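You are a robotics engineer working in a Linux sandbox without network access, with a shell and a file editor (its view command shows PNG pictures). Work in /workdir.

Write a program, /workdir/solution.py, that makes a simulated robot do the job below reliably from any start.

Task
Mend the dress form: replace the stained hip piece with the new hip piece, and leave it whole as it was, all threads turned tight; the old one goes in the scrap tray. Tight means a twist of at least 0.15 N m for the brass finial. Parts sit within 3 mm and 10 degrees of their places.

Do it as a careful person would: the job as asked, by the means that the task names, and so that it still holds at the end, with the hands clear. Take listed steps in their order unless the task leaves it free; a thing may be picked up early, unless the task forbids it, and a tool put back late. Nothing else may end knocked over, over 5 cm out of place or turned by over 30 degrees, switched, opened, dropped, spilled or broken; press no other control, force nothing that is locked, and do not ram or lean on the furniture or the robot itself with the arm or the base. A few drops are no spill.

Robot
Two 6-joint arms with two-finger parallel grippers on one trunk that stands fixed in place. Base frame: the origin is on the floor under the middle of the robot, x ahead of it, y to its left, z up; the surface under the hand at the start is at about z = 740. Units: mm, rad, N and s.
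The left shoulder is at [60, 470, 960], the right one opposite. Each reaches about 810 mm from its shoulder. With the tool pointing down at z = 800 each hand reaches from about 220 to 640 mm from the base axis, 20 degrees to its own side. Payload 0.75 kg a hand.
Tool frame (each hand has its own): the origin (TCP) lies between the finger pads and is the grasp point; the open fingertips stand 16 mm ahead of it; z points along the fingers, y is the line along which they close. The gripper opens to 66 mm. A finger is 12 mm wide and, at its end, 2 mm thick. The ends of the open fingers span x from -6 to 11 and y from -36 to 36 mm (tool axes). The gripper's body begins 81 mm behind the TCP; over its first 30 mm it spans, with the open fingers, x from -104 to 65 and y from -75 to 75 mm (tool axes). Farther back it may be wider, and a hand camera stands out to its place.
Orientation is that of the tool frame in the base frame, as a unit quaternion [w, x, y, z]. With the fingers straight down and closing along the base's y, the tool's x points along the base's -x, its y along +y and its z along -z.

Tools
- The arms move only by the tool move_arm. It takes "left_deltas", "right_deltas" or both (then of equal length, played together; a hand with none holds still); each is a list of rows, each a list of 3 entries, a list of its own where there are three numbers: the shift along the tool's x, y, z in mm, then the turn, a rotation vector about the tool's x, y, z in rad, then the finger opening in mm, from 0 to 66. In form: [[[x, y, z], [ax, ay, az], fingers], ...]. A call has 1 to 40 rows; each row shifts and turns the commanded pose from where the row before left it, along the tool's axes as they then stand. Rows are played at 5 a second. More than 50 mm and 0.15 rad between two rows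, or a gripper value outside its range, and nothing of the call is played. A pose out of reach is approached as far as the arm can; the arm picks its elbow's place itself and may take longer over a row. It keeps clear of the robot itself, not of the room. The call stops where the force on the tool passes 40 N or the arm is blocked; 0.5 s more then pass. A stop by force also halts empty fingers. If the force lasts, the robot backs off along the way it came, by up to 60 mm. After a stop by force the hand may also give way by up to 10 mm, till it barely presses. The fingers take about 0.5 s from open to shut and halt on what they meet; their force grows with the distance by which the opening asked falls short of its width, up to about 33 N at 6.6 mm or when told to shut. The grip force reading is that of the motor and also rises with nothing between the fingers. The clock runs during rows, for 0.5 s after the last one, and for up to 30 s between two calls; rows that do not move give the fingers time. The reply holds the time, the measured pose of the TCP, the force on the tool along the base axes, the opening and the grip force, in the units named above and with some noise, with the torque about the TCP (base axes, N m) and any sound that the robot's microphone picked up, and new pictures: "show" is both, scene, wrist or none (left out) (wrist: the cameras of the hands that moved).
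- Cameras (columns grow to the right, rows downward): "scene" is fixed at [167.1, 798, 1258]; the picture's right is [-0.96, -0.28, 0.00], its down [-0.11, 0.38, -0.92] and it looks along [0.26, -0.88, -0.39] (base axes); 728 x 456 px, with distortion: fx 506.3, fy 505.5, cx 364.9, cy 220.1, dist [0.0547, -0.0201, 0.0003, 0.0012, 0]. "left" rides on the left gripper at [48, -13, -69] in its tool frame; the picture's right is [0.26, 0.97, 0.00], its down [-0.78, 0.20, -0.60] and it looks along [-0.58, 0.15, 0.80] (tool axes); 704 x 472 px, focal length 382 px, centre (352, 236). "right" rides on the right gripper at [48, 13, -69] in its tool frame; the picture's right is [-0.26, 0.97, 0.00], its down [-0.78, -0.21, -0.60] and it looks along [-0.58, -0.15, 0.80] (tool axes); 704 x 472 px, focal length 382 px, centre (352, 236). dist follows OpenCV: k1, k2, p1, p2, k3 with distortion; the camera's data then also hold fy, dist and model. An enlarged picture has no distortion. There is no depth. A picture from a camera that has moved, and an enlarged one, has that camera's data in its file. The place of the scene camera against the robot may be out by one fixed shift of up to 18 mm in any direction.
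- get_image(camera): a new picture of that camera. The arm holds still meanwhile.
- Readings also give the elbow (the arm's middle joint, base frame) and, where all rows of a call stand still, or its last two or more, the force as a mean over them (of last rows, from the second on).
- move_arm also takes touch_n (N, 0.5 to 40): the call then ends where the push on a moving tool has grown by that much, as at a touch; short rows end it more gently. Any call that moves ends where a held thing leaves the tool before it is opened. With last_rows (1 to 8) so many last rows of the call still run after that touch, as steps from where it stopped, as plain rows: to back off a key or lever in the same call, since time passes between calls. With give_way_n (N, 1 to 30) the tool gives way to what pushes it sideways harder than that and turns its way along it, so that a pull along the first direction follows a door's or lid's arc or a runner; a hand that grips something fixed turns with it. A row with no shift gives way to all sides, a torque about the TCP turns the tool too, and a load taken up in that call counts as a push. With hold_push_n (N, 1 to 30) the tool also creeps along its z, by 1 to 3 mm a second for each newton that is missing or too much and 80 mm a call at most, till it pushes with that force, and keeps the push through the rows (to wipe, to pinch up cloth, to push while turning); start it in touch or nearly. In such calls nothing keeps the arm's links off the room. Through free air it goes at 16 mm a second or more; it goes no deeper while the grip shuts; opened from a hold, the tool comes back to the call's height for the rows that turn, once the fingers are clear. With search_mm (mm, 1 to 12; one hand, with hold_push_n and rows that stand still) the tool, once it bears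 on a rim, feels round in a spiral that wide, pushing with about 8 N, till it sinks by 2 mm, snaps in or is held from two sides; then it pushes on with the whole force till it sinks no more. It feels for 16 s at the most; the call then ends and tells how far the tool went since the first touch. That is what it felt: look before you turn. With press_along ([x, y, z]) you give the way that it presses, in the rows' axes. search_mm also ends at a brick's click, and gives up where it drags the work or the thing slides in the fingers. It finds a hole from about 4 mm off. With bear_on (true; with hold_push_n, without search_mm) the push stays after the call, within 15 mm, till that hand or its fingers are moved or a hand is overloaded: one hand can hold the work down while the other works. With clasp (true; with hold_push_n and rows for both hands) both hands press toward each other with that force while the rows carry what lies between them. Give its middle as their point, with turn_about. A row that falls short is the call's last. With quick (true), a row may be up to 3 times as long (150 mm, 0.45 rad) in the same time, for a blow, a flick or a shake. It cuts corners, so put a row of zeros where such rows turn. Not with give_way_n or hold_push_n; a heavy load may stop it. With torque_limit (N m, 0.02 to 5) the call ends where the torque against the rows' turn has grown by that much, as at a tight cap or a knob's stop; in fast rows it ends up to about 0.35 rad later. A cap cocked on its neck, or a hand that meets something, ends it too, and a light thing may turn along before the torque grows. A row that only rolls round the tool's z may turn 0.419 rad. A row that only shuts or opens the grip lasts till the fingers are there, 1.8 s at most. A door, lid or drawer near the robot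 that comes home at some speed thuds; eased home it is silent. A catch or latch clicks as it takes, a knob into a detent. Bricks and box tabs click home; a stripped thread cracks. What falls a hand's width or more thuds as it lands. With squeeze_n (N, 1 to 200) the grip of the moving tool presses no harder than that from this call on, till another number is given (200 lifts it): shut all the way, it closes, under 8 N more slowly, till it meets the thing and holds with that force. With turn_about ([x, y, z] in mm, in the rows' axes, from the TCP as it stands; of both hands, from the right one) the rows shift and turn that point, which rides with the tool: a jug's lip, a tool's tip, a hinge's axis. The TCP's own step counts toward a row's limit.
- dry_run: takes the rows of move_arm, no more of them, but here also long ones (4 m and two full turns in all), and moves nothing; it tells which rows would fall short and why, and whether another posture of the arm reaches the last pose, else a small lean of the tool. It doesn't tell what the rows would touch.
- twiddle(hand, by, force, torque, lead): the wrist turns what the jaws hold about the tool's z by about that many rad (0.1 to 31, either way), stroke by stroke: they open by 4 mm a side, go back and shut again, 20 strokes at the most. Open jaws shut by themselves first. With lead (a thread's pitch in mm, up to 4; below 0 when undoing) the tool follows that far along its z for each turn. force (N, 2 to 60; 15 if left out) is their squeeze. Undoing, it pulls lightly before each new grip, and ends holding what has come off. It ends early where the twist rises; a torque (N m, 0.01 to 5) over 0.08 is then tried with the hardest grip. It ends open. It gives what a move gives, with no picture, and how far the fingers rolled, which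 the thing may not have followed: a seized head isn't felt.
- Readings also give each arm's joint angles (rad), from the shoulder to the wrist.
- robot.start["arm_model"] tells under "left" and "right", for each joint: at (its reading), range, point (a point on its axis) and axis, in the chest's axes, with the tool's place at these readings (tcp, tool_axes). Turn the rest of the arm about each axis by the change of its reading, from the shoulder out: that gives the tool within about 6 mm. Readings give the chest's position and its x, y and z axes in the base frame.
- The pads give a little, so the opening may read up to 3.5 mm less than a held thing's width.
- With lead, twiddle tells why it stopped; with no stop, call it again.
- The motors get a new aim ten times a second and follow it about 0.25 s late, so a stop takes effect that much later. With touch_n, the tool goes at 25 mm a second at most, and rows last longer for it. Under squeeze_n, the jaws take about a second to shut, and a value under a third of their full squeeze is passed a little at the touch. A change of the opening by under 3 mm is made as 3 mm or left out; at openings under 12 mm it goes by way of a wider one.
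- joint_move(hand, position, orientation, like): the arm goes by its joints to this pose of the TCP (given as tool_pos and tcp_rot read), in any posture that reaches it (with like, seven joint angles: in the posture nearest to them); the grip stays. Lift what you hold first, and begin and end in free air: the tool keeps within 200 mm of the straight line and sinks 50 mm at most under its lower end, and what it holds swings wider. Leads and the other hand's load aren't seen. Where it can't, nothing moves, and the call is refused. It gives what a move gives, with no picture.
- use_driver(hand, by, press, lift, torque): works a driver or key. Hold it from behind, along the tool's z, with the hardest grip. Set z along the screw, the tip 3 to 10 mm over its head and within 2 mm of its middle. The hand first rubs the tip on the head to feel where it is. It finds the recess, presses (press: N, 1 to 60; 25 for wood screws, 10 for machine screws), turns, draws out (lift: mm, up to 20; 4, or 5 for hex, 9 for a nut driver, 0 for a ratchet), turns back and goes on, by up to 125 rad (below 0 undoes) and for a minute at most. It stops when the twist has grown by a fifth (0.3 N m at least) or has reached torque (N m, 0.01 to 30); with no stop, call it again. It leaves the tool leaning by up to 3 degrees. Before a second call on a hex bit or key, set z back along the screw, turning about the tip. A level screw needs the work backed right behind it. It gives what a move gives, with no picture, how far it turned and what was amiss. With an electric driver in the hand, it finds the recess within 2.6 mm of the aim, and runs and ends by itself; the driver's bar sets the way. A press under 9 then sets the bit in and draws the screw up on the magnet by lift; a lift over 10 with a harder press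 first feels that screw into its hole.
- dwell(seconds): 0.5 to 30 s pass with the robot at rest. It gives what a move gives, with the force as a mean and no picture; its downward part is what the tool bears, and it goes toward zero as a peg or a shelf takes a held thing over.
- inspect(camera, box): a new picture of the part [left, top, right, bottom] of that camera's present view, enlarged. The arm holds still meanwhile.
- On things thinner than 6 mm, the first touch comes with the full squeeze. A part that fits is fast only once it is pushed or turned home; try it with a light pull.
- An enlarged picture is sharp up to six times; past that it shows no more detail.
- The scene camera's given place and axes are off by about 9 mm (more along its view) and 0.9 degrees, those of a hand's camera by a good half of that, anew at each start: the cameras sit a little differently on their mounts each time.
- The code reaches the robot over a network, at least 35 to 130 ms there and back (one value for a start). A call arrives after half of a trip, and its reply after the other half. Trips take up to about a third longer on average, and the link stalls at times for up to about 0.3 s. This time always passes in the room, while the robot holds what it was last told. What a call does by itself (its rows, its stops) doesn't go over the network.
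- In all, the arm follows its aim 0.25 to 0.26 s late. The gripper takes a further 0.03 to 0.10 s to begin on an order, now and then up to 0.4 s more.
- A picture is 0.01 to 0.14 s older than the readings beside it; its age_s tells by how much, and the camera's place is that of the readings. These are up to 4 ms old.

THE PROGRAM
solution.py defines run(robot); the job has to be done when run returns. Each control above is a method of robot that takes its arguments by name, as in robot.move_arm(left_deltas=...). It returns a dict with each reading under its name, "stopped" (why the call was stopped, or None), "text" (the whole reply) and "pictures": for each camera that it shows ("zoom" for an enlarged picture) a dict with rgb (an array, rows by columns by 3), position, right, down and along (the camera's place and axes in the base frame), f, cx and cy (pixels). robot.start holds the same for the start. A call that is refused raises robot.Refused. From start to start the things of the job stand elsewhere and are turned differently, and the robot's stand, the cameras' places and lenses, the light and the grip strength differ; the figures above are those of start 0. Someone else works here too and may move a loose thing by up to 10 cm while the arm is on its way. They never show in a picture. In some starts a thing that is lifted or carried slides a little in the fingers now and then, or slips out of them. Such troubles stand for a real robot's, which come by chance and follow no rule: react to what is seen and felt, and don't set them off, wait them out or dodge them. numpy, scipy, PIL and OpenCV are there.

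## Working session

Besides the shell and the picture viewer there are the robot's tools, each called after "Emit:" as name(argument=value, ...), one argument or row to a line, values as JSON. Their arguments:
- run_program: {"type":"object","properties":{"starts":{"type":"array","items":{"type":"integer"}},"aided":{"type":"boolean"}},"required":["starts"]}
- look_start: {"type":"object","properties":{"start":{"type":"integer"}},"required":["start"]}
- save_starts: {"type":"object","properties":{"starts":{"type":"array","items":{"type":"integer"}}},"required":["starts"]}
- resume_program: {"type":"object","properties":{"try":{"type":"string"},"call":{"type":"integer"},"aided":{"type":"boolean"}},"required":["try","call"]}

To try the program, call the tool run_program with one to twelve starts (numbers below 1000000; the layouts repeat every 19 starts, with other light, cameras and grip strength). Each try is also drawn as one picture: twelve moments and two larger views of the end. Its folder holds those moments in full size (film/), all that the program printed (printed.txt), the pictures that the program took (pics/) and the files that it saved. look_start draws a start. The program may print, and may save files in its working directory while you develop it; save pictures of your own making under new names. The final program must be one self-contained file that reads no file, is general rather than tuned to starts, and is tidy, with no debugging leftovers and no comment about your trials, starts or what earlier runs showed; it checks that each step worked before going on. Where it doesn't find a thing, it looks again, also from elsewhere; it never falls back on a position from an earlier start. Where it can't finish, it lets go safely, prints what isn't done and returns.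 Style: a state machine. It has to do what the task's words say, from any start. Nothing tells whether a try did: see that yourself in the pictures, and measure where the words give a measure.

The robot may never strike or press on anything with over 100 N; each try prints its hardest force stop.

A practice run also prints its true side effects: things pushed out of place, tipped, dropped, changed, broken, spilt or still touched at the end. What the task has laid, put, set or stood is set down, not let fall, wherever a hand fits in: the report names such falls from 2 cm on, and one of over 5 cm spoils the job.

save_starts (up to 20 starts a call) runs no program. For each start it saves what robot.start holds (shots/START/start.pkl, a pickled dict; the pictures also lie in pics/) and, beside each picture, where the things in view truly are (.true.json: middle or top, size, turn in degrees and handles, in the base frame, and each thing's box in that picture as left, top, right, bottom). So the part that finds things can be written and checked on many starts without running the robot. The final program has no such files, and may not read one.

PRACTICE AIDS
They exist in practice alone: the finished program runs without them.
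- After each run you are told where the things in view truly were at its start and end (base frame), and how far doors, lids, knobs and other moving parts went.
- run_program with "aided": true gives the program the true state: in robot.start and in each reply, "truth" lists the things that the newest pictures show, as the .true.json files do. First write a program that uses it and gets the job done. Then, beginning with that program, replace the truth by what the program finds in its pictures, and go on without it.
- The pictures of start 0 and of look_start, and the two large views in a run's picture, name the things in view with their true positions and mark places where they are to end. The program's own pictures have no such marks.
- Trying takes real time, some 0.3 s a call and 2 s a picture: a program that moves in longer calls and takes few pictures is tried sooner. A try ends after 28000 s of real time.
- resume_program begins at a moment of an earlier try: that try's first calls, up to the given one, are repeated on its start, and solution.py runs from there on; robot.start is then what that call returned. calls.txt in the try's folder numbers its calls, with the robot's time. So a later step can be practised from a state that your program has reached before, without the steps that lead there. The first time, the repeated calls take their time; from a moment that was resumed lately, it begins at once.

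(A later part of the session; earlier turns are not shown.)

```bash
cd /workdir && cat src/a_head.py src/b_shapes.py
```

```text
"""Mends the dress form: swaps the stained hip piece for the new one.

The arms first calibrate themselves from their own pictures. Parts are then
found by fitting their shapes to those pictures, and a state machine takes the
form apart and builds it up again, checking every step.

Units: mm, rad, N, s; angles named azimuth, dip and roll are in degrees.
"""
import copy
import enum
import functools
import heapq
import itertools

import cv2
import numpy as np
from scipy import ndimage, sparse
from scipy.spatial import ConvexHull, KDTree
from scipy.spatial.transform import Rotation

HANDS = ("left", "right")
UP = np.array([0.0, 0.0, 1.0])
TABLE_Z = 740.0


# ---------------------------------------------------------------- geometry

def rot_axis(a, i, j):
    R = np.zeros(np.shape(a) + (3, 3))
    R[..., i, i] = R[..., j, j] = np.cos(a)
    R[..., j, i] = np.sin(a)
    R[..., i, j] = -R[..., j, i]
    R[..., 3 - i - j, 3 - i - j] = 1.0
    return R


def rot_z(a):
    return rot_axis(a, 0, 1)


def rot_y(a):
    return rot_axis(a, 2, 0)


def rot_exp(v):
    return Rotation.from_rotvec(v).as_matrix()


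def rot_log(R):
    return Rotation.from_matrix(R).as_rotvec()


def unit(v):
    return v / np.maximum(np.linalg.norm(v, axis=-1, keepdims=True), 1e-9)


def wrap(a, period=2 * np.pi):
    return (a + period / 2) % period - period / 2


def nearest_rotation(M):
    U, _, Vt = np.linalg.svd(np.asarray(M, float))
    return U @ Vt


def cross_matrices(v):
    return np.cross(np.eye(3), v[..., None, :])


def aim(azimuth, dip, roll=0.0):
    """Tool axes that point to an azimuth and dip; with no roll the camera is below."""
    return rot_z(np.radians(azimuth)) @ rot_y(np.radians(90 + dip)) @ rot_z(np.radians(roll))


def level(azimuth):
    return rot_z(np.radians(azimuth))[:, 0]


def heading(v):
    return np.degrees(np.arctan2(v[1], v[0]))


def from_segment(points, a, b):
    """Distance of points from the segment between a and b."""
    t = np.clip((points - a) @ (b - a) / max((b - a) @ (b - a), 1e-9), 0, 1)
    return np.linalg.norm(points - a - t[..., None] * (b - a), axis=-1)


def thinned(points, cell):
    """One row for each cell of a grid in space."""
    return points[np.unique(np.round(points[:, :3] / cell), axis=0, return_index=True)[1]]


class Pose:
    """A rigid transform: place p and axes R (as columns)."""

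    def __init__(self, p=(0.0, 0.0, 0.0), R=np.eye(3)):
        self.p, self.R = np.array(p, float), np.array(R, float)

    def __matmul__(self, other):
        return Pose(self.p + self.R @ other.p, self.R @ other.R)

    def __call__(self, points):
        return np.asarray(points, float) @ self.R.T + self.p

    def inv(self):
        return Pose(-self.R.T @ self.p, self.R.T)

    def shifted(self, d):
        return Pose(self.p + d, self.R)

    def raised(self, dz):
        return self.shifted(dz * UP)

    def spun(self, angle):
        """Turned round its own z."""
        return Pose(self.p, self.R @ rot_z(angle))

    def backed(self, distance):
        return self.shifted(-distance * self.R[:, 2])

    def nudged(self, d):
        """Shifted by d[:3] and turned on the spot by d[3:], both in the outer axes."""
        return Pose(self.p + d[:3], rot_exp(d[3:]) @ self.R)

    def to(self, other):
        """The nudge that leads to the other pose."""
        return np.r_[other.p - self.p, rot_log(other.R @ self.R.T)]

    def tilt(self):
        return np.degrees(np.arccos(np.clip(self.R[2, 2], -1, 1)))

    def yaw(self):
        return np.arctan2(self.R[1, 0] - self.R[0, 1], self.R[0, 0] + self.R[1, 1])


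# -------------------------------------------------------------- kinematics

UPPER_ARM, ELBOW_OFFSET, FOREARM, HAND_LENGTH = 300.0, 59.55, 300.0, 199.75
JOINT_LOW = np.array([-3.054, -1.815, 0.3, -3.054, -1.833, -3.054])
JOINT_HIGH = np.array([3.054, 1.222, 3.107, 3.054, 2.199, 3.054])
JOINT_GIVE = np.array([0.0028, 0.0022, 0.0028, 0.008, 0.006, 0.08])  # rad for each N m

# How an arm differs from its drawing, with the spread to be expected: joint zeros,
# camera shift, camera turn, shoulder shift, shoulder lean, link lengths.
FAULT_SPREAD = np.r_[[0.035] * 6, [6.0] * 3, [0.009] * 3, [1.2] * 3, [0.002] * 2, [0.6] * 2]


def within_limits(q, margin=0.08):
    return ((q > JOINT_LOW + margin) & (q < JOINT_HIGH - margin)).all(-1)


class Chain:
    """One arm's kinematics, as its motors read it and as it truly is."""

    def __init__(self, hand, start):
        self.side = side = 1.0 if hand == "left" else -1.0
        self.shoulder = np.add(start["arm_model"][hand]["point"][1], np.round(start["chest position"]))
        self.signs = np.array([-side, 1, 1, -side, 1, -side])
        self.mount = Pose([47.8, -12.6 * side, -69.35], nearest_rotation(np.transpose(
            [[0.2560 * side, 0.9667, 0.0], [-0.7763, 0.2056 * side, -0.5960], [-0.5762, 0.1526 * side, 0.8030]])))
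        self.faults = np.zeros(len(FAULT_SPREAD))

    def links(self, q, stretch=(0.0, 0.0)):
        """Elbow, wrist, tool point and tool axes for one or many sets of joint angles."""
        q = np.moveaxis(q, -1, 0)
        upper = rot_z(q[0]) @ rot_y(q[1])
        fore = upper @ rot_y(q[2])
        elbow = self.shoulder + upper @ [ELBOW_OFFSET, 0, UPPER_ARM + stretch[0]]
        wrist = elbow + (FOREARM + stretch[1]) * fore[..., 2]
        R = fore @ rot_z(q[3]) @ rot_y(q[4]) @ rot_z(q[5])
        return elbow, wrist, wrist + HAND_LENGTH * R[..., 2], R

    def read_pose(self, q):
        return Pose(*self.links(q)[2:])

    def angles(self, p, R, bend):
        """Joint angles for rows of places and axes, with the wrist bent to one side; NaN out of reach."""
        x, y, z = (p - HAND_LENGTH * R[:, :, 2] - self.shoulder).T
        upper, kink = np.hypot(ELBOW_OFFSET, UPPER_ARM), np.arctan2(ELBOW_OFFSET, UPPER_ARM)
        c = (x * x + y * y + z * z - upper ** 2 - FOREARM ** 2) / (2 * upper * FOREARM)
        elbow = np.arccos(np.where(np.abs(c) <= 1, c, np.nan))
        waist = np.arctan2(y, x)
        shoulder = np.arctan2(np.hypot(x, y), z) - kink - np.arctan2(FOREARM * np.sin(elbow), upper + FOREARM * c)
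        M = ((rot_z(waist) @ rot_y(shoulder + elbow + kink)).transpose(0, 2, 1) @ R).transpose(1, 2, 0)
        return np.array([waist, shoulder, elbow + kink, np.arctan2(bend * M[1, 2], bend * M[0, 2]),
                         bend * np.arccos(np.clip(M[2, 2], -1, 1)), np.arctan2(bend * M[2, 1], -bend * M[2, 0])]).T

    def true_pose(self, q, faults=None):
        f = self.faults if faults is None else faults
        tool = Pose(*self.links(q + f[:6], f[17:19])[2:])
        lean = rot_exp([f[15], f[16], 0.0])
        return Pose(self.shoulder + f[12:15] + lean @ (tool.p - self.shoulder), lean @ tool.R)

    def camera_mount(self, faults=None):
        f = self.faults if faults is None else faults
        return self.mount.nudged(f[6:12])

    def camera_pose(self, q, faults=None):
        return self.true_pose(q, faults) @ self.camera_mount(faults)

    def joints_for(self, poses, bend):
        """Rows of joint readings at which the tool truly has these poses."""
        f = self.faults
        lean = rot_exp([f[15], f[16], 0.0])
        p = self.shoulder + (np.reshape([pose.p for pose in poses], (-1, 3)) - self.shoulder - f[12:15]) @ lean
        R = lean.T @ np.reshape([pose.R for pose in poses], (-1, 3, 3))
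        return self.angles(2 * p - self.links(self.angles(p, R, bend), f[17:19])[2], R, bend) - f[:6]

    def bend(self, q):
        return 1.0 if q[4] + self.faults[4] >= 0 else -1.0

    def wrist_bend(self, q):
        """How far the wrist is from straight, as read or in truth."""
        return min(abs(q[4]), abs(q[4] + self.faults[4]))

    def postures(self, poses):
        """Pairs of a pose's number and joint readings, well inside their limits, that give it."""
        found = np.concatenate([self.joints_for(poses, bend) for bend in (1, -1)])
        return [(k % len(poses), found[k]) for k in np.flatnonzero(within_limits(found))]

    def looking(self, dip, roll):
        """The tool pose at which the camera, at the origin, has a free view along x and down by dip."""
        mount = self.camera_mount()
        sight = rot_z(np.radians(roll)) @ mount.R @ unit(np.array([0.0, -0.2, 1.0]))
        sine = np.clip(np.sin(np.radians(dip)) / np.hypot(sight[0], sight[2]), -1, 1)
        lean = np.arcsin(sine) - np.arctan2(sight[0], sight[2])
        R = aim(-heading(rot_y(np.pi / 2 + lean) @ sight), np.degrees(lean), roll)
        return Pose(-R @ mount.p, R)

    def jacobian(self, q):
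        """Shift and turn of the tool for a turn of each joint."""
        elbow, wrist, tool, R = self.links(q)
        across = rot_z(q[0])[:, 1]
        bend = (rot_z(q[0]) @ rot_y(q[1] + q[2]) @ rot_z(q[3]))[:, 1]
        axes = np.array([UP, across, across, unit(wrist - elbow), bend, R[:, 2]])
        pivots = np.array([self.shoulder, self.shoulder, elbow, wrist, wrist, wrist])
        return np.c_[np.cross(axes, tool - pivots), axes].T

    def weight_torques(self, q):
        """Rough torque of the arm's own weight on each joint, in N m."""
        elbow, wrist, tool, _ = self.links(q)
        J = self.jacobian(q)
        masses = [(7.8, (self.shoulder + elbow) / 2, 2), (8.8, elbow + 0.57 * (wrist - elbow), 3),
                  (8.8, wrist + 0.43 * (tool - wrist), 6)]
        return sum(-1e-3 * weight * (J[2] + np.cross(J[3:].T, at - tool)[:, 2]) * (np.arange(6) < carried_by)
                   for weight, at, carried_by in masses)

    def sag(self, q):
        """How far each joint hangs beyond its command."""
        return self.weight_torques(q) * JOINT_GIVE

    def stiction(self, q):
        """How far each joint trails a command that moves."""
        return (np.array([0.0055, 0.0035, 0.007, 0.0026, 0.002, 0.004])
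                + np.abs(self.weight_torques(q)) * [0.0, 0.001, 0.0, 0.0, 0.0, 0.0])


# ------------------------------------------------------------------ shapes

def span_inside(normals, offsets, start, way):
    """The part of each segment start + t * way (t from 0 to 1) that lies behind all planes."""
    rate = way @ normals.T
    t = (offsets - start @ normals.T) / np.where(np.abs(rate) < 1e-9, 1e-9, rate)
    entering = rate <= -1e-9
    return np.where(entering, t, 0.0).max(1).clip(min=0.0), np.where(entering, 1.0, t).min(1).clip(max=1.0)


class Hull:
    """A convex solid round its corners."""

    def __init__(self, corners):
        self.corners = np.array(corners, float)
        hull = ConvexHull(self.corners)
        planes = np.unique(hull.equations.round(6), axis=0)
        self.normals, self.offsets, self.faces = planes[:, :3], -planes[:, 3], self.corners[hull.simplices]

    def skin(self):
        shares = np.array([(i, j, 30 - i - j) for i in range(31) for j in range(31 - i)]) / 30
        cell = max(10.0, np.ptp(self.corners, axis=0).max() / 20)
        return np.r_[self.corners, thinned((shares @ self.faces).reshape(-1, 3), cell)]

    def distance(self, points):
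        return (self.normals @ points.T - self.offsets[:, None]).max(0)

    def hides(self, points, eye, slack):
        enter, leave = span_inside(self.normals, self.offsets - slack, points, eye - points)
        return enter < leave

    def outline(self, eye):
        return np.zeros((0, 7))


def box(xs, ys, zs):
    return Hull(list(itertools.product(xs, ys, zs)))


class Loft:
    """An upright solid with oval sections.

    Its rows hold height, half length (x), half width (y) and the chest's swell towards -y.
    Rows of two make it round.
    """

    def __init__(self, rows, squareness=2.0, step=2.5, chest=(0.0, 1.0)):
        self.rows = np.array([(*row, row[1], 0.0) if len(row) == 2 else (*row, 0.0)[:4] for row in rows], float)
        self.squareness, self.step, self.chest = squareness, step, chest
        levels = np.concatenate([np.linspace(a[0] + 0.02, b[0] - 0.02, int(np.linalg.norm(b - a) / step) + 2)
                                 for a, b in zip(self.rows, self.rows[1:])])[:, None]
        turn = np.linspace(0, 2 * np.pi, 61)
        self.grid = self.surface(levels, turn)
        self.normals = unit(np.cross(self.surface(levels, turn + 0.01) - self.surface(levels, turn - 0.01),
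                                     self.surface(levels + 0.01, turn) - self.grid))
        self.corners = self.grid[:, ::5].reshape(-1, 3)
        self.bounds = box(*zip(self.grid.min((0, 1)), self.grid.max((0, 1))))

    def raised(self, dz):
        return Loft(self.rows + [dz, 0, 0, 0], self.squareness, self.step, self.chest)

    def skin(self):
        lid = [self.grid[-1] * [scale, scale, 1.0] for scale in np.linspace(0, 0.8, 5)]
        return thinned(np.concatenate([*self.grid[::-1], *lid]), 5.0)

    def column(self, k, z):
        return np.interp(z, self.rows[:, 0], self.rows[:, k])

    def half_width(self, x, y, z):
        if not self.rows[:, 3].any():
            return self.column(2, z)
        middle, spread = self.chest
        swell = np.exp(-((x - middle) / spread) ** 2) + np.exp(-((x + middle) / spread) ** 2)
        return self.column(2, z) + (y < 0) * self.column(3, z) * swell

    def surface(self, z, turn):
        c, s = np.cos(turn), np.sin(turn)
        scale = (np.abs(c) ** self.squareness + np.abs(s) ** self.squareness) ** (-1 / self.squareness)
        x = self.column(1, z) * c * scale
        return np.stack(np.broadcast_arrays(x, self.half_width(x, s, z) * s * scale, z), -1)

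    def distance(self, points):
        x, y, z = np.moveaxis(points, -1, 0)
        n = self.squareness
        size = (np.abs(x / self.column(1, z)) ** n + np.abs(y / self.half_width(x, y, z)) ** n + 1e-9) ** (1 / n)
        radial = (np.hypot(x, y) + 1e-3) * (1 - 1 / size)
        axial = np.maximum(self.rows[0, 0] - z, z - self.rows[-1, 0])
        return np.where((radial > 0) & (axial > 0), np.hypot(radial, axial), np.maximum(radial, axial))

    def hides(self, points, eye, slack):
        enter, leave = span_inside(self.bounds.normals, self.bounds.offsets, points, eye - points)
        hidden = enter < leave
        t = np.linspace(enter[hidden], leave[hidden], 26)[1:-1, :, None]
        hidden[hidden] = (self.distance(points[hidden] + t * (eye - points[hidden])) < -slack).any(0)
        return hidden

    def outline(self, eye):
        """Marks along the silhouette."""
        facing = ((eye - self.grid) * self.normals).sum(-1)
        both = np.concatenate([self.grid, self.normals], -1)
        found = []
        for f, v in ((facing, both), (facing.T[::2], both.transpose(1, 0, 2)[::2])):
            i, j = np.nonzero(f[:, :-1] * f[:, 1:] < 0)
            found.append(v[i, j] + (f[i, j] / (f[i, j] - f[i, j + 1]))[:, None] * (v[i, j + 1] - v[i, j]))
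        found = thinned(np.concatenate(found), self.step)
        return np.c_[found[:, :3], unit(np.cross(found[:, 3:], eye - found[:, :3])), np.zeros(len(found))]

    def rim(self, z, scale=1.0):
        return curve(self.surface(z, np.linspace(0, 2 * np.pi, 121)) * [scale, scale, 1.0], self.step)

    def seam(self, turn):
        return curve(self.surface(self.rows[:, 0], turn) + 0.15 * rot_z(turn)[:, 0], self.step, width=0.8)


def curve(corners, step, width=0.0):
    """Marks along a polyline: place, tangent and, for a dark line instead of an edge, its width."""
    corners = np.array(corners, float)
    length = np.r_[0, np.cumsum(np.linalg.norm(np.diff(corners, axis=0), axis=1))]
    count = max(int(length[-1] / step), 1)
    at = (np.arange(count) + 0.5) * length[-1] / count
    before, after = (np.transpose([np.interp(at + d, length, c) for c in corners.T]) for d in (-0.2, 0.2))
    return np.c_[(before + after) / 2, unit(after - before), np.full(count, width)]


def oblong(half_x, half_y, z, step, corner=0.6):
    """Marks along a level rectangle, short of its corners."""
    a, b = half_x - corner, half_y - corner
    return np.concatenate([curve([(s * x0, s * y0, z), (s * x1, s * y1, z)], step) for s in (1, -1)
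                           for x0, y0, x1, y1 in ((-a, half_y, a, half_y), (half_x, -b, half_x, b))])


def circle(radius, z, step):
    return curve(rot_z(np.linspace(0, 2 * np.pi, 121)) @ [radius, 0.0, z], step)


class Shape:
    """Solids and the edges and lines that show on them; it looks the same after a turn by period."""

    def __init__(self, solids, marks=(), period=2 * np.pi):
        self.solids, self.period = solids, period
        self.marks = np.concatenate([np.zeros((0, 7)), *marks])
        self.corners = np.concatenate([s.corners for s in solids])
        self.middle = (self.corners.min(0) + self.corners.max(0)) / 2
        self.radius = np.linalg.norm(self.corners - self.middle, axis=1).max()
        self.height = self.corners[:, 2].max()

    def skin(self):
        """Points all over the surface."""
        return np.concatenate([s.skin() for s in self.solids])

    def distance(self, points):
        return np.min([s.distance(points) for s in self.solids], axis=0)

    def hides(self, points, eye, slack):
        return np.any([s.hides(points, eye, slack) for s in self.solids], axis=0)

    def contour(self, eye):
        """The marks that show from there."""
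        marks = np.concatenate([self.marks, *(s.outline(eye) for s in self.solids)])
        return marks[~self.hides(marks[:, :3], eye, 0.35)]

    @functools.lru_cache(maxsize=None)
    def sketch(self, towards):
        """A few of the marks that show from afar in that direction."""
        marks = self.contour(self.middle + 400 * unit(np.array(towards)))
        return marks[np.linspace(0, len(marks) - 1, 48).astype(int)].astype(np.float32)

    def resting(self, R, z):
        """The pose with these axes that has the middle over the origin and the lowest point at z."""
        return Pose([*-(R @ self.middle)[:2], z - (self.corners @ R[2]).min()], R)


class Body:
    """A shape at a place."""

    def __init__(self, name, shape, pose=None):
        self.name, self.shape, self.pose = name, shape, pose

    def at(self, pose):
        return Body(self.name, self.shape, pose)

    @property
    def middle(self):
        return self.pose(self.shape.middle)

    @property
    def corners(self):
        return self.pose(self.shape.corners)

    def distance(self, points):
        return self.shape.distance(self.pose.inv()(points))

    def hides(self, points, eye, slack=0.0):
        sight = points - eye
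        along = np.clip(sight @ (self.middle - eye) / np.maximum((sight ** 2).sum(1), 1e-9), 0, 1)
        near = np.linalg.norm(eye + along[:, None] * sight - self.middle, axis=1) < self.shape.radius - slack
        if near.any():
            inverse = self.pose.inv()
            near[near] = self.shape.hides(inverse(points[near]), inverse(eye), slack)
        return near


@functools.lru_cache(maxsize=None)
def hand_shape(opening, with_camera=False):
    """The gripper in tool axes."""
    fingers = [Hull([(x, side * (opening / 2 + y), z) for z, xs, ys in (
        (15.5, (-2, 9), (0, 2)), (-48, (-27, 25), (5.5, 29)), (-75, (-21, 21), (7, 29))) for x in xs for y in ys])
        for side in (1, -1)]
    body = [box((-21, 28), (-78, 78), (-104, -72)), box((-38, 28), (-32, 32), (-230, -104)),
            box((-116, -38), (-24, 24), (-141, -95))]
    return Shape(fingers + body + [box((28, 67), (-25, 25), (-104, -76))] * with_camera)


# ------------------------------------------------------------ the things

SLOT, SLOT_MOUTH = (6.4, 3.4), (8.4, 5.4)
POST_TOP, STUD_TOP = 206.5, 221.0


def seams(loft):
    return [loft.seam(turn) for turn in (0, 1.02, np.pi - 1.02, np.pi, np.pi + 1.02, -1.02)]


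def hip_shape():
    body = Loft([(0, 40.1, 27.5), (6, 40.6, 28.05), (12, 40.9, 28.3), (20, 40.2, 28.0), (30, 38.3, 26.65),
                 (40, 34.45, 24.1), (50, 31.0, 21.9), (62, 27.5, 20.0)], 2.26, 3.0)
    return Shape([body], [body.rim(0), body.rim(62), *seams(body), oblong(*SLOT, 62, 1.5),
                          oblong(*SLOT_MOUTH, 0, 2.5)], np.pi)


def bust_shape():
    body = Loft([(0, 28.0, 20.6), (10, 29.6, 20.4, 0.45), (20, 31.6, 21.0, 2.3), (28, 33.4, 21.5, 6.6),
                 (35, 35.0, 21.7, 9.8), (42, 35.95, 21.6, 8.9), (52, 37.5, 20.7, 4.7), (62.3, 40.6, 18.2, 0.9),
                 (66.9, 39.8, 16.9), (70.4, 36.6, 15.7), (76.4, 24.35, 13.9), (81, 16.55, 13.0), (84.9, 13.8, 12.8),
                 (88, 13.2, 13.0)], 2.26, 3.0, (13.6, 12.1))
    belt = Loft([(0.57, 28.2, 20.5), (5.0, 29.0, 21.0)], 2.26, 3.0)
    return Shape([body, belt], [belt.rim(0.57), belt.rim(5.0), body.rim(88), *seams(body), oblong(*SLOT, 88, 1.5),
                                oblong(*SLOT_MOUTH, 0, 2.5)])


def ring_shape():
    body = Loft([(0, 14.4), (1.25, 15.45), (8.2, 15.35), (10, 14.1)], step=1.6)
    return Shape([body], [body.rim(0), body.rim(10), circle(7.45, 0, 1.3), circle(7.45, 10, 1.3)], 0.0)


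def finial_shape():
    body = Loft([(0, 11.05), (1.75, 10.9), (4.7, 6.3), (8, 5.8), (12.3, 12.1), (21.4, 12.3), (25, 11.7),
                 (29.5, 7.5), (32, 1.9)], step=1.3)
    return Shape([body], [*(body.rim(z) for z in (0, 1.75, 4.7, 8)), circle(3.2, 0, 1.3)], 0.0)


def stand_shape():
    base = Loft([(0, 55.6), (14.5, 55.8), (15.3, 54.6), (21.5, 20), (28.3, 6)], step=4.0)
    stem, collar = Loft([(28.3, 5.8), (43.7, 5.8)]), Loft([(43.7, 17.8), (48, 17.8)])
    post = Loft([(48, 5.85, 2.9), (POST_TOP, 5.85, 2.9)], 12, 3.0)
    stud = Loft([(POST_TOP, 2.8), (219.6, 2.8), (STUD_TOP, 2.0)], step=1.0)
    return Shape([base, stem, collar, post, stud], [base.rim(0), base.rim(14.5), collar.rim(43.7), collar.rim(48),
                                                    oblong(5.85, 2.9, POST_TOP, 1.2), stud.rim(STUD_TOP)])


def tray_shape():
    sides = ((-85, -82), (82, 85))
    walls = [box(s, (-85, 85), (0, 35)) for s in sides] + [box((-85, 85), s, (0, 35)) for s in sides]
    return Shape([box((-85, 85), (-85, 85), (0, 4)), *walls],
                 [oblong(85, 85, 35, 6.0, 14), oblong(82, 82, 4, 6.0, 14), oblong(85, 85, 0, 6.0, 14)], np.pi / 2)


def board_shape():
    return Shape([box((-75, 75), (-80, 80), (0, 12))], [oblong(75, 80, 12, 6.0), oblong(67, 72, 12, 6.0)], np.pi)


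def leaflet_shape():
    face = np.array([(-210, -96, 3), (210, -96, 3), (210, 53, 263), (-210, 53, 263)])
    return Shape([Hull(np.r_[face, face + [0, 3, -2]])], [curve(face[[k, k - 1]], 10.0) for k in range(4)])


@functools.lru_cache(maxsize=None)
def stacked(*layers):
    """One shape made of (shape, height) layers."""
    return Shape([solid.raised(z) for shape, z in layers for solid in shape.solids],
                 [shape.marks + z * np.eye(7)[2] for shape, z in layers])
```

```bash
cd /workdir && cat src/c_calib.py src/d_fit.py
```

```text
# ------------------------------------------------- pictures and calibration

class View:
    """One picture of the first arm's camera, with the joint readings that belong to it."""

    def __init__(self, picture, arms):
        self.arms = [(arm.chain, arm.q, round(arm.opening)) for arm in arms]
        self.chain, self.q, _ = self.arms[0]
        self.rgb = np.ascontiguousarray(picture["rgb"], np.uint8)
        self.f = float(picture["f"])
        self.centre = np.array([picture["cx"], picture["cy"]], float) - 0.5
        self.size = np.array(self.rgb.shape[1::-1])
        self._tones = {}
        self.update()

    def update(self):
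        self.camera = self.chain.camera_pose(self.q)
        self.hands = [Body("hand", hand_shape(opening, chain is not self.chain), chain.true_pose(q))
                      for chain, q, opening in self.arms]

    def nudged(self, nudge):
        view = copy.copy(self)
        view.camera = self.camera.nudged(nudge)
        return view

    def tones(self, blur):
        """Log brightness and two colour differences, blurred by so many pixels."""
        level = int(np.log2(max(blur, 1.0)) * 2)
        if level not in self._tones:
            r, g, b = np.log(self.rgb.astype(np.float32) + 16).transpose(2, 0, 1)
            tones = np.dstack([0.3 * r + 0.5 * g + 0.2 * b, 1.5 * (r - g), 0.75 * (r + g) - 1.5 * b])
            self._tones[level] = cv2.GaussianBlur(tones, (0, 0), 0.5 * 2 ** (level / 2))
        return self._tones[level]

    def sample(self, uv, blur):
        flat = uv.reshape(-1, uv.shape[-2], 2).astype(np.float32)
        values = cv2.remap(self.tones(blur), flat, None, cv2.INTER_LINEAR, borderMode=cv2.BORDER_REPLICATE)
        return values.reshape(*uv.shape[:-1], 3)

    def project(self, points):
        x = (np.asarray(points, float) - self.camera.p) @ self.camera.R
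        return self.f * x[..., :2] / np.maximum(x[..., 2:], 1.0) + self.centre

    def depth(self, points):
        return (np.asarray(points, float) - self.camera.p) @ self.camera.R[:, 2]

    def rays(self, uv):
        x = (np.asarray(uv, float) - self.centre) / self.f
        return unit(np.concatenate([x, np.ones_like(x[..., :1])], -1) @ self.camera.R.T)

    def on_level(self, uv, z):
        """Where the rays of these pixels meet the level z."""
        d = self.rays(uv)
        return self.camera.p + d * (z - self.camera.p[2]) / np.minimum(d[..., 2:], -1e-3)

    def shows(self, uv, margin=0):
        return ((uv >= margin) & (uv <= self.size - 1 - margin)).all(-1)


class Calibration:
    """Bundle adjustment that finds the faults of both arms from the still surroundings."""

    PIXEL_NOISE = 0.35
    POSE_NOISE = np.array([0.15] * 3 + [0.0003] * 3)

    def __init__(self, chains):
        self.chains, self.views, self.features = list(chains), [], []
        self.sift = cv2.SIFT_create(1800, contrastThreshold=0.015, enable_precise_upscale=True)
        self.candidates = {}
        self.points = np.zeros((0, 3))
        self.covariance = None

    def add(self, view):
        grey = cv2.cvtColor(view.rgb, cv2.COLOR_RGB2GRAY)
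        keys, descriptors = self.sift.detectAndCompute(grey, None)
        if len(keys) < 30:
            return
        descriptors = np.sqrt(descriptors / np.maximum(descriptors.sum(1, keepdims=True), 1e-6))
        pixels = np.array([k.pt for k in keys])
        for i, (earlier_pixels, earlier) in enumerate(self.features):
            alike = earlier @ descriptors.T
            best = alike.argmax(1)
            gaps = np.sqrt(np.maximum(2 - 2 * np.partition(alike, -2, axis=1)[:, -2:], 1e-9))
            ratio = gaps[:, 1] / gaps[:, 0]
            moved = np.linalg.norm(pixels[best] - earlier_pixels, axis=1) > 3
            own = np.flatnonzero((ratio < 0.85) & moved & (alike.argmax(0)[best] == np.arange(len(best))))
            self.candidates[i, len(self.views)] = own, best[own], ratio[own]
        self.views.append(view)
        self.features.append((pixels, descriptors))

    def solve(self):
        """Returns the number of picture points that each arm's faults rest on."""
        if self.covariance is None:
            self._adjust(*self._tracks(rough=True), widest=30.0, steps=22)
        return self._adjust(*self._tracks(rough=False), widest=2.0, steps=9)

    def doubt(self, chain, q):
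        """Standard deviation of the tool's place at q, in mm."""
        n, k = len(FAULT_SPREAD), self.chains.index(chain)
        slope = self._slopes(chain.true_pose, chain, q)[:3]
        return np.sqrt(np.trace(slope @ self.covariance[k * n:k * n + n, k * n:k * n + n] @ slope.T))

    @staticmethod
    def _slopes(pose_of, chain, q):
        here = pose_of(q)
        return np.transpose([here.to(pose_of(q, chain.faults + step)) * 1e3
                             for step in np.diag(FAULT_SPREAD) * 1e-3])

    def _pair(self, i, j, rough):
        """The matches of two views that agree with their geometry."""
        a, b, ratio = self.candidates[i, j]
        first, second = self.views[i], self.views[j]
        uv_a, uv_b = self.features[i][0][a], self.features[j][0][b]
        ray_a, ray_b = first.rays(uv_a), second.rays(uv_b)
        base = unit(second.camera.p - first.camera.p)
        miss = np.abs((unit(np.cross(base, ray_a)) * ray_b).sum(1))
        if not rough:
            keep = (miss < 2.0 / first.f) & (ray_a @ base > ray_b @ base - 0.01)
            return (a[keep], b[keep]) if keep.sum() >= 8 else ((), ())
        keep = (miss < 0.2) & (ratio < 0.75)
        if keep.sum() < 15:
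            return (), ()
        lens = np.array([[first.f, 0, first.centre[0]], [0, first.f, first.centre[1]], [0, 0, 1]])
        _, fits = cv2.findEssentialMat(uv_a[keep], uv_b[keep], lens, cv2.USAC_ACCURATE, 0.999, 1.0)
        if fits is None or np.count_nonzero(fits) < 15:
            return (), ()
        return a[keep][fits.ravel() > 0], b[keep][fits.ravel() > 0]

    def _tracks(self, rough):
        """Sightings of points seen more than once: view number, point number, pixel."""
        counts = [len(uv) for uv, _ in self.features]
        first = np.r_[0, np.cumsum(counts)]
        links = np.array([(first[i] + a, first[j] + b) for i, j in self.candidates
                          for a, b in zip(*self._pair(i, j, rough))], int).reshape(-1, 2)
        graph = sparse.coo_matrix((np.ones(len(links)), links.T), shape=(first[-1],) * 2)
        label = sparse.csgraph.connected_components(graph, directed=False)[1]
        view = np.repeat(np.arange(len(counts)), counts)
        length = np.bincount(label)
        distinct = np.bincount(np.unique(label * len(counts) + view) // len(counts))
        keep = ((length > 1) & (length == distinct))[label]
        pixels = np.concatenate([uv for uv, _ in self.features])
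        return view[keep], np.unique(label[keep], return_inverse=True)[1], pixels[keep]

    def _triangulate(self, view, point, uv):
        rays = np.zeros((len(uv), 3))
        for i, v in enumerate(self.views):
            rays[view == i] = v.rays(uv[view == i])
        eyes = np.array([v.camera.p for v in self.views])[view]
        across = 1.0005 * np.eye(3) - rays[:, :, None] * rays[:, None, :]
        A, b = np.zeros((point.max() + 1, 3, 3)), np.zeros((point.max() + 1, 3, 1))
        np.add.at(A, point, across)
        np.add.at(b, point, across @ (eyes + 600 * rays)[..., None])
        return np.linalg.solve(A, b)[..., 0]

    def _adjust(self, view, point, uv, widest, steps):
        if len(view) < 50:
            return [0] * len(self.chains)
        views, n = self.views, len(FAULT_SPREAD)
        shared = n * len(self.chains)
        X = self._triangulate(view, point, uv)
        state = np.r_[np.concatenate([c.faults / FAULT_SPREAD for c in self.chains]), np.zeros(6 * len(views))]
        f, centre = views[0].f, views[0].centre

        def spread_out(blocks, index, count):
            width = blocks.shape[2]
            return sparse.bsr_matrix((blocks, index, np.arange(len(index) + 1)),
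                                     shape=(2 * len(index), width * count)).tocsr()

        for step in range(steps):
            lever = np.c_[np.zeros((6 * len(views), shared)), np.diag(np.tile(self.POSE_NOISE, len(views)))]
            for i, v in enumerate(views):
                k = n * self.chains.index(v.chain)
                lever[6 * i:6 * i + 6, k:k + n] = self._slopes(v.chain.camera_pose, v.chain, v.q)
            cameras = [v.camera.nudged(d * self.POSE_NOISE) for v, d in zip(views, state[shared:].reshape(-1, 6))]
            R = np.array([c.R for c in cameras])[view]
            sight = X[point] - np.array([c.p for c in cameras])[view]
            x = np.einsum("nji,nj->ni", R, sight)
            z = np.maximum(x[:, 2:], 40.0)
            error = f * x[:, :2] / z + centre - uv
            miss = np.linalg.norm(error, axis=1)
            weight = (x[:, 2] > 40) / np.hypot(1, miss / max(0.6, widest * 0.75 ** step)) / self.PIXEL_NOISE
            lens = np.concatenate([np.tile(np.eye(2), (len(x), 1, 1)), -(x[:, :2] / z)[..., None]], 2)
            by_point = (f * weight[:, None] / z)[..., None] * lens @ R.transpose(0, 2, 1)
            by_camera = np.concatenate([-by_point, by_point @ cross_matrices(sight)], 2)
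            Jc, Jx = spread_out(by_camera, view, len(views)), spread_out(by_point, point, len(X))
            Hx = np.tile(1e-5 * np.eye(3), (len(X), 1, 1))
            np.add.at(Hx, point, by_point.transpose(0, 2, 1) @ by_point)
            Hx_inv = sparse.bsr_matrix((np.linalg.inv(Hx), np.arange(len(X)), np.arange(len(X) + 1))).tocsr()
            e, W = (error * weight[:, None]).ravel(), Jc.T @ Jx
            H = lever.T @ (Jc.T @ Jc - W @ Hx_inv @ W.T).toarray() @ lever + np.eye(len(state))
            change = -np.linalg.solve(H, lever.T @ (Jc.T @ e - W @ (Hx_inv @ (Jx.T @ e))) + state)
            X -= (Hx_inv @ (Jx.T @ e + W.T @ (lever @ change))).reshape(-1, 3)
            state += change
            for k, chain in enumerate(self.chains):
                chain.faults = state[k * n:k * n + n] * FAULT_SPREAD
            for v in views:
                v.update()
        good = miss < 1.0
        self.covariance = np.linalg.inv(H)[:shared, :shared]
        self.points = X[np.bincount(point[good], minlength=len(X)) >= 3]
        owner = np.array([self.chains.index(v.chain) for v in views])[view]
        return [int(np.count_nonzero(good & (owner == k))) for k in range(len(self.chains))]


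# ------------------------------------------------- fitting shapes to pictures

EDGE_CONTRAST = 0.07


class Sighting:
    """The marks of one body in one view, with the edges found beside them."""

    CHOICES = 3

    def __init__(self, body, view, others, reach):
        self.view = view
        marks = body.shape.contour(body.pose.inv()(view.camera.p))
        self.total = len(marks)
        places = body.pose(marks[:, :3])
        seen = view.shows(view.project(places), 2) & (view.depth(places) > 25)
        for other in others:
            seen[seen] = ~other.hides(places[seen], view.camera.p, 0.35)
        for hand in view.hands:
            seen[seen] = ~hand.hides(places[seen], view.camera.p, -0.6)
        self.marks, places = marks[seen], places[seen]
        self.uv = view.project(places)
        way = view.project(places + 0.1 * self.marks[:, 3:6] @ body.pose.R.T) - self.uv
        self.normals = unit(way) @ [[0, 1], [-1, 0]]
        self.scale = view.f / np.median(view.depth(places)) if seen.any() else 1.0
        self.offsets, self.strengths = np.zeros((2, len(places), self.CHOICES))
        if seen.any():
            self._find_edges(max(reach * self.scale, 3.0))

    def _find_edges(self, reach):
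        step = max(0.5, reach / 20, 0.05 * self.scale)
        blur = max(0.8, 1.5 * step) / step
        half_line = max(1.8, 0.9 * self.scale) / step
        pad = int(3 * blur + half_line) + 1
        across = np.arange(-int(reach / step) - pad, int(reach / step) + pad + 1) * step
        along = np.linspace(-1, 1, 5) * max(1.5, 0.5 * self.scale)
        tangents = self.normals @ [[0, -1], [1, 0]]
        at = (self.uv[:, None, None] + along[:, None, None] * tangents[:, None, None]
              + across[:, None] * self.normals[:, None, None])
        patches = self.view.sample(at, step)
        profile = ndimage.gaussian_filter1d(patches.mean(1), blur, axis=1, mode="nearest")
        slope = np.linalg.norm(np.gradient(profile, axis=1), axis=2) * 2.5 * blur
        askew = np.linalg.norm(ndimage.gaussian_filter1d(patches[:, -1] - patches[:, 0], blur, axis=1), axis=2)
        light = profile[..., 0]
        sides = [ndimage.shift(light, (0, d), order=1, mode="nearest") for d in (-half_line, half_line)]
        dark = (sides[0] + sides[1]) / 2 - light - 0.3 * np.abs(sides[0] - sides[1])
        response = np.where(self.marks[:, 6:] > 0, 1.5 * dark, slope)
        before, here, after = (response[:, pad + d:len(across) - pad + d] for d in (-1, 0, 1))
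        contrast = np.maximum(here - 0.5 * askew[:, pad:-pad], 0) * ((here > before) & (here >= after))
        best = np.argsort(-contrast, axis=1)[:, :self.CHOICES]
        before, here, after, contrast = (np.take_along_axis(a, best, 1) for a in (before, here, after, contrast))
        fraction = np.clip(0.5 * (after - before) / np.maximum(2 * here - before - after, 1e-6), -0.5, 0.5)
        self.offsets = across[pad + best] + fraction * step
        self.strengths = contrast ** 2 / (contrast ** 2 + EDGE_CONTRAST ** 2)

    def pull(self, pose, camera, spread):
        """For each mark: how far off its edge lies (px), how sure that is, and the slopes by a nudge."""
        places = pose(self.marks[:, :3])
        x = camera.inv()(places)
        uv = self.view.f * x[:, :2] / x[:, 2:] + self.view.centre
        gaps = self.offsets - ((uv - self.uv) * self.normals).sum(1)[:, None]
        sigma = np.hypot(0.6, spread * self.scale)
        votes = self.strengths * np.exp(-0.5 * (gaps / sigma) ** 2)
        total = votes.sum(1)
        by_x = np.c_[self.normals, -(self.normals * x[:, :2]).sum(1) / x[:, 2]] * self.view.f / x[:, 2:]
        gap = (votes * gaps).sum(1) / np.maximum(total, 1e-9)
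        return gap, total / (total + 0.25) / (2 * sigma) ** 2, places, by_x @ camera.R.T, votes.max(1)


class Fit:
    """Moves bodies, and each view a little, until the bodies' marks lie on edges in the pictures.

    Each body comes with the spread (mm, rad; base axes) of its pose as it is given.
    """

    VIEW_SPREAD = np.array([0.7] * 3 + [0.001] * 3)

    def __init__(self, spreads, views, others=(), reach=6.0, view_spread=1.0):
        self.bodies, self.views, self.others = list(spreads), list(views), list(others)
        self.pairs = list(itertools.product(range(len(self.bodies)), range(len(self.views))))
        self.spread = np.concatenate([*spreads.values(), *[self.VIEW_SPREAD * view_spread] * len(views)])
        self.state = np.zeros((len(self.bodies) + len(self.views), 6))
        self.cameras = [v.camera for v in views]
        while True:
            self._descend(reach)
            if reach < 1.0:
                break
            reach *= 0.42

    def pose(self, body):
        nudge = self.state[self.bodies.index(body)]
        turned = rot_exp(nudge[3:]) @ body.pose.R
        return Pose(body.middle + nudge[:3] - turned @ body.shape.middle, turned)

    def score(self, body):
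        """The share of the body's visible marks that lie on an edge."""
        return self._support[self.bodies.index(body)].sum() / max(self._count[self.bodies.index(body)].sum(), 30)

    def doubt(self, body):
        """Standard deviations of the body's place and turn."""
        return self._doubt[self.bodies.index(body)]

    def _descend(self, reach):
        count = len(self.bodies)
        placed = [b.at(self.pose(b)) for b in self.bodies]
        views = [v.nudged(d) for v, d in zip(self.views, self.state[count:])]
        self.sightings = [Sighting(placed[i], views[k], placed[:i] + placed[i + 1:] + self.others, reach)
                          for i, k in self.pairs]
        self._support, self._count = np.zeros((2, count, len(views)))
        for spread in np.geomspace(reach / 2, reach / 5, 6):
            H, g = np.diag(self.spread ** -2.0), -self.state.ravel() / self.spread ** 2
            poses = [self.pose(b) for b in self.bodies]
            cameras = [v.camera.nudged(d) for v, d in zip(self.views, self.state[count:])]
            for (i, k), sighting in zip(self.pairs, self.sightings):
                gap, weight, places, slope, votes = sighting.pull(poses[i], cameras[k], max(spread, 0.15))
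                J = np.c_[slope, np.cross(places - poses[i](self.bodies[i].shape.middle), slope),
                          -slope, -np.cross(places - cameras[k].p, slope)]
                index = np.r_[6 * i:6 * i + 6, 6 * (count + k):6 * (count + k) + 6]
                H[np.ix_(index, index)] += (J.T * weight) @ J
                g[index] += J.T @ (weight * gap)
                self._support[i, k], self._count[i, k] = votes.sum(), len(votes)
            self.state += 1.3 * np.linalg.solve(H, g).reshape(-1, 6)
        self._doubt = np.sqrt(np.diag(np.linalg.inv(H))).reshape(-1, 6)


def spread(shift, rise, tilt, yaw):
    """How well a pose is known: mm sideways, mm in height, degrees of tilt and of yaw."""
    return np.r_[shift, shift, rise, np.radians([tilt, tilt, yaw])] + 1e-6


def edge_evidence(view, reach, level, others):
    """For eight directions, how far each pixel speaks for or against an edge within reach; zero where hidden."""
    dx, dy = (cv2.Sobel(view.tones(1.5), -1, *order) * 0.4 for order in ((1, 0), (0, 1)))
    xx, xy, yy = (dx * dx).sum(2), (dx * dy).sum(2), (dy * dy).sum(2)
    strength, twice = (xx + yy) / (xx + yy + (1.3 * EDGE_CONTRAST) ** 2), np.arctan2(2 * xy, xx - yy)
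    disc = cv2.getStructuringElement(cv2.MORPH_ELLIPSE, (2 * int(np.clip(reach, 1, 15)) + 1,) * 2)
    maps = np.array([cv2.dilate(strength * np.maximum(np.cos(twice - k * np.pi / 4), 0) ** 3, disc) for k in range(8)])
    maps = np.array([cv2.blur(m, disc.shape) for m in maps - 0.15 - 0.8 * maps.mean(0)])
    cells = np.mgrid[4:view.size[0]:8, 4:view.size[1]:8].T
    ground = view.on_level(cells.reshape(-1, 2), level)
    hidden = np.any([b.hides(ground, view.camera.p, -2.0) for b in (*view.hands, *others)], axis=0)
    shown = 1 - cv2.dilate(hidden.reshape(cells.shape[:2]).astype(np.float32), None)
    return maps * cv2.resize(shown, tuple(view.size))


def scan(shape, attitudes, area, views, others, count=3):
    """The poses, among the attitudes shifted all over an area (low and high x, y), that the edges speak for most."""
    step = float(np.clip(shape.radius / 11, 2.0, 14.0))
    grid = np.mgrid[area[0][0]:area[1][0]:step, area[0][1]:area[1][1]:step, 0:1][..., 0].transpose(1, 2, 0)
    width, level = max(int(110 / step), 20), attitudes[0](shape.middle)[2]
    tiles = [np.s_[i:i + width, j:j + width] for i in range(0, len(grid), width) for j in range(0, grid.shape[1], width)]
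    total = np.zeros((len(attitudes), *grid.shape[:2]), np.float32)
    for view in views:
        camera = view.camera
        distance = np.linalg.norm(view.on_level(view.centre, level) - camera.p)
        maps = edge_evidence(view, 0.7 * step * view.f / min(distance, 600), level, others)
        maps = np.pad(maps, ((0, 0), (1, 1), (0, 0))).reshape(-1, view.size[0])
        for tile in tiles:
            places = grid[tile].reshape(-1, 3)
            middles = places + level * UP
            if not (view.shows(view.project(middles), -shape.radius / 2) & (view.depth(middles) > 50)).any():
                continue
            shifts = (places @ camera.R).astype(np.float32).T[:, :, None]
            for k, attitude in enumerate(attitudes):
                marks = shape.sketch(tuple(np.round(5 * unit((camera.p - middles.mean(0)) @ attitude.R))))
                local = camera.inv() @ attitude
                x, tangents = local(marks[:, :3]), marks[:, 3:6] @ local.R.T
                normals = np.cross(x + shifts.mean(1).T, tangents)
                layer = np.round(np.arctan2(normals[:, 1], normals[:, 0]) * 8 / np.pi) % 8
                u, v, depth = shifts + x.T[:, None].astype(np.float32)
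                scale = view.f / np.maximum(depth, 30)
                row = np.clip(v * scale + np.float32(view.centre[1] + 1), 0, int(view.size[1]) + 1)
                found = cv2.remap(maps, u * scale + np.float32(view.centre[0]),
                                  row + (layer * (view.size[1] + 2)).astype(np.float32), cv2.INTER_NEAREST)
                total[k][tile] += found.mean(1).reshape(grid[tile].shape[:2])
    best = total.max(0)
    peaks = np.argwhere((best == ndimage.maximum_filter(best, 7)) & (best > 0.6 * best.max()))
    peaks = sorted(map(tuple, peaks), key=lambda peak: -best[peak])[:count]
    return [attitudes[total[:, i, j].argmax()].shifted(grid[i, j]) for i, j in peaks]
```

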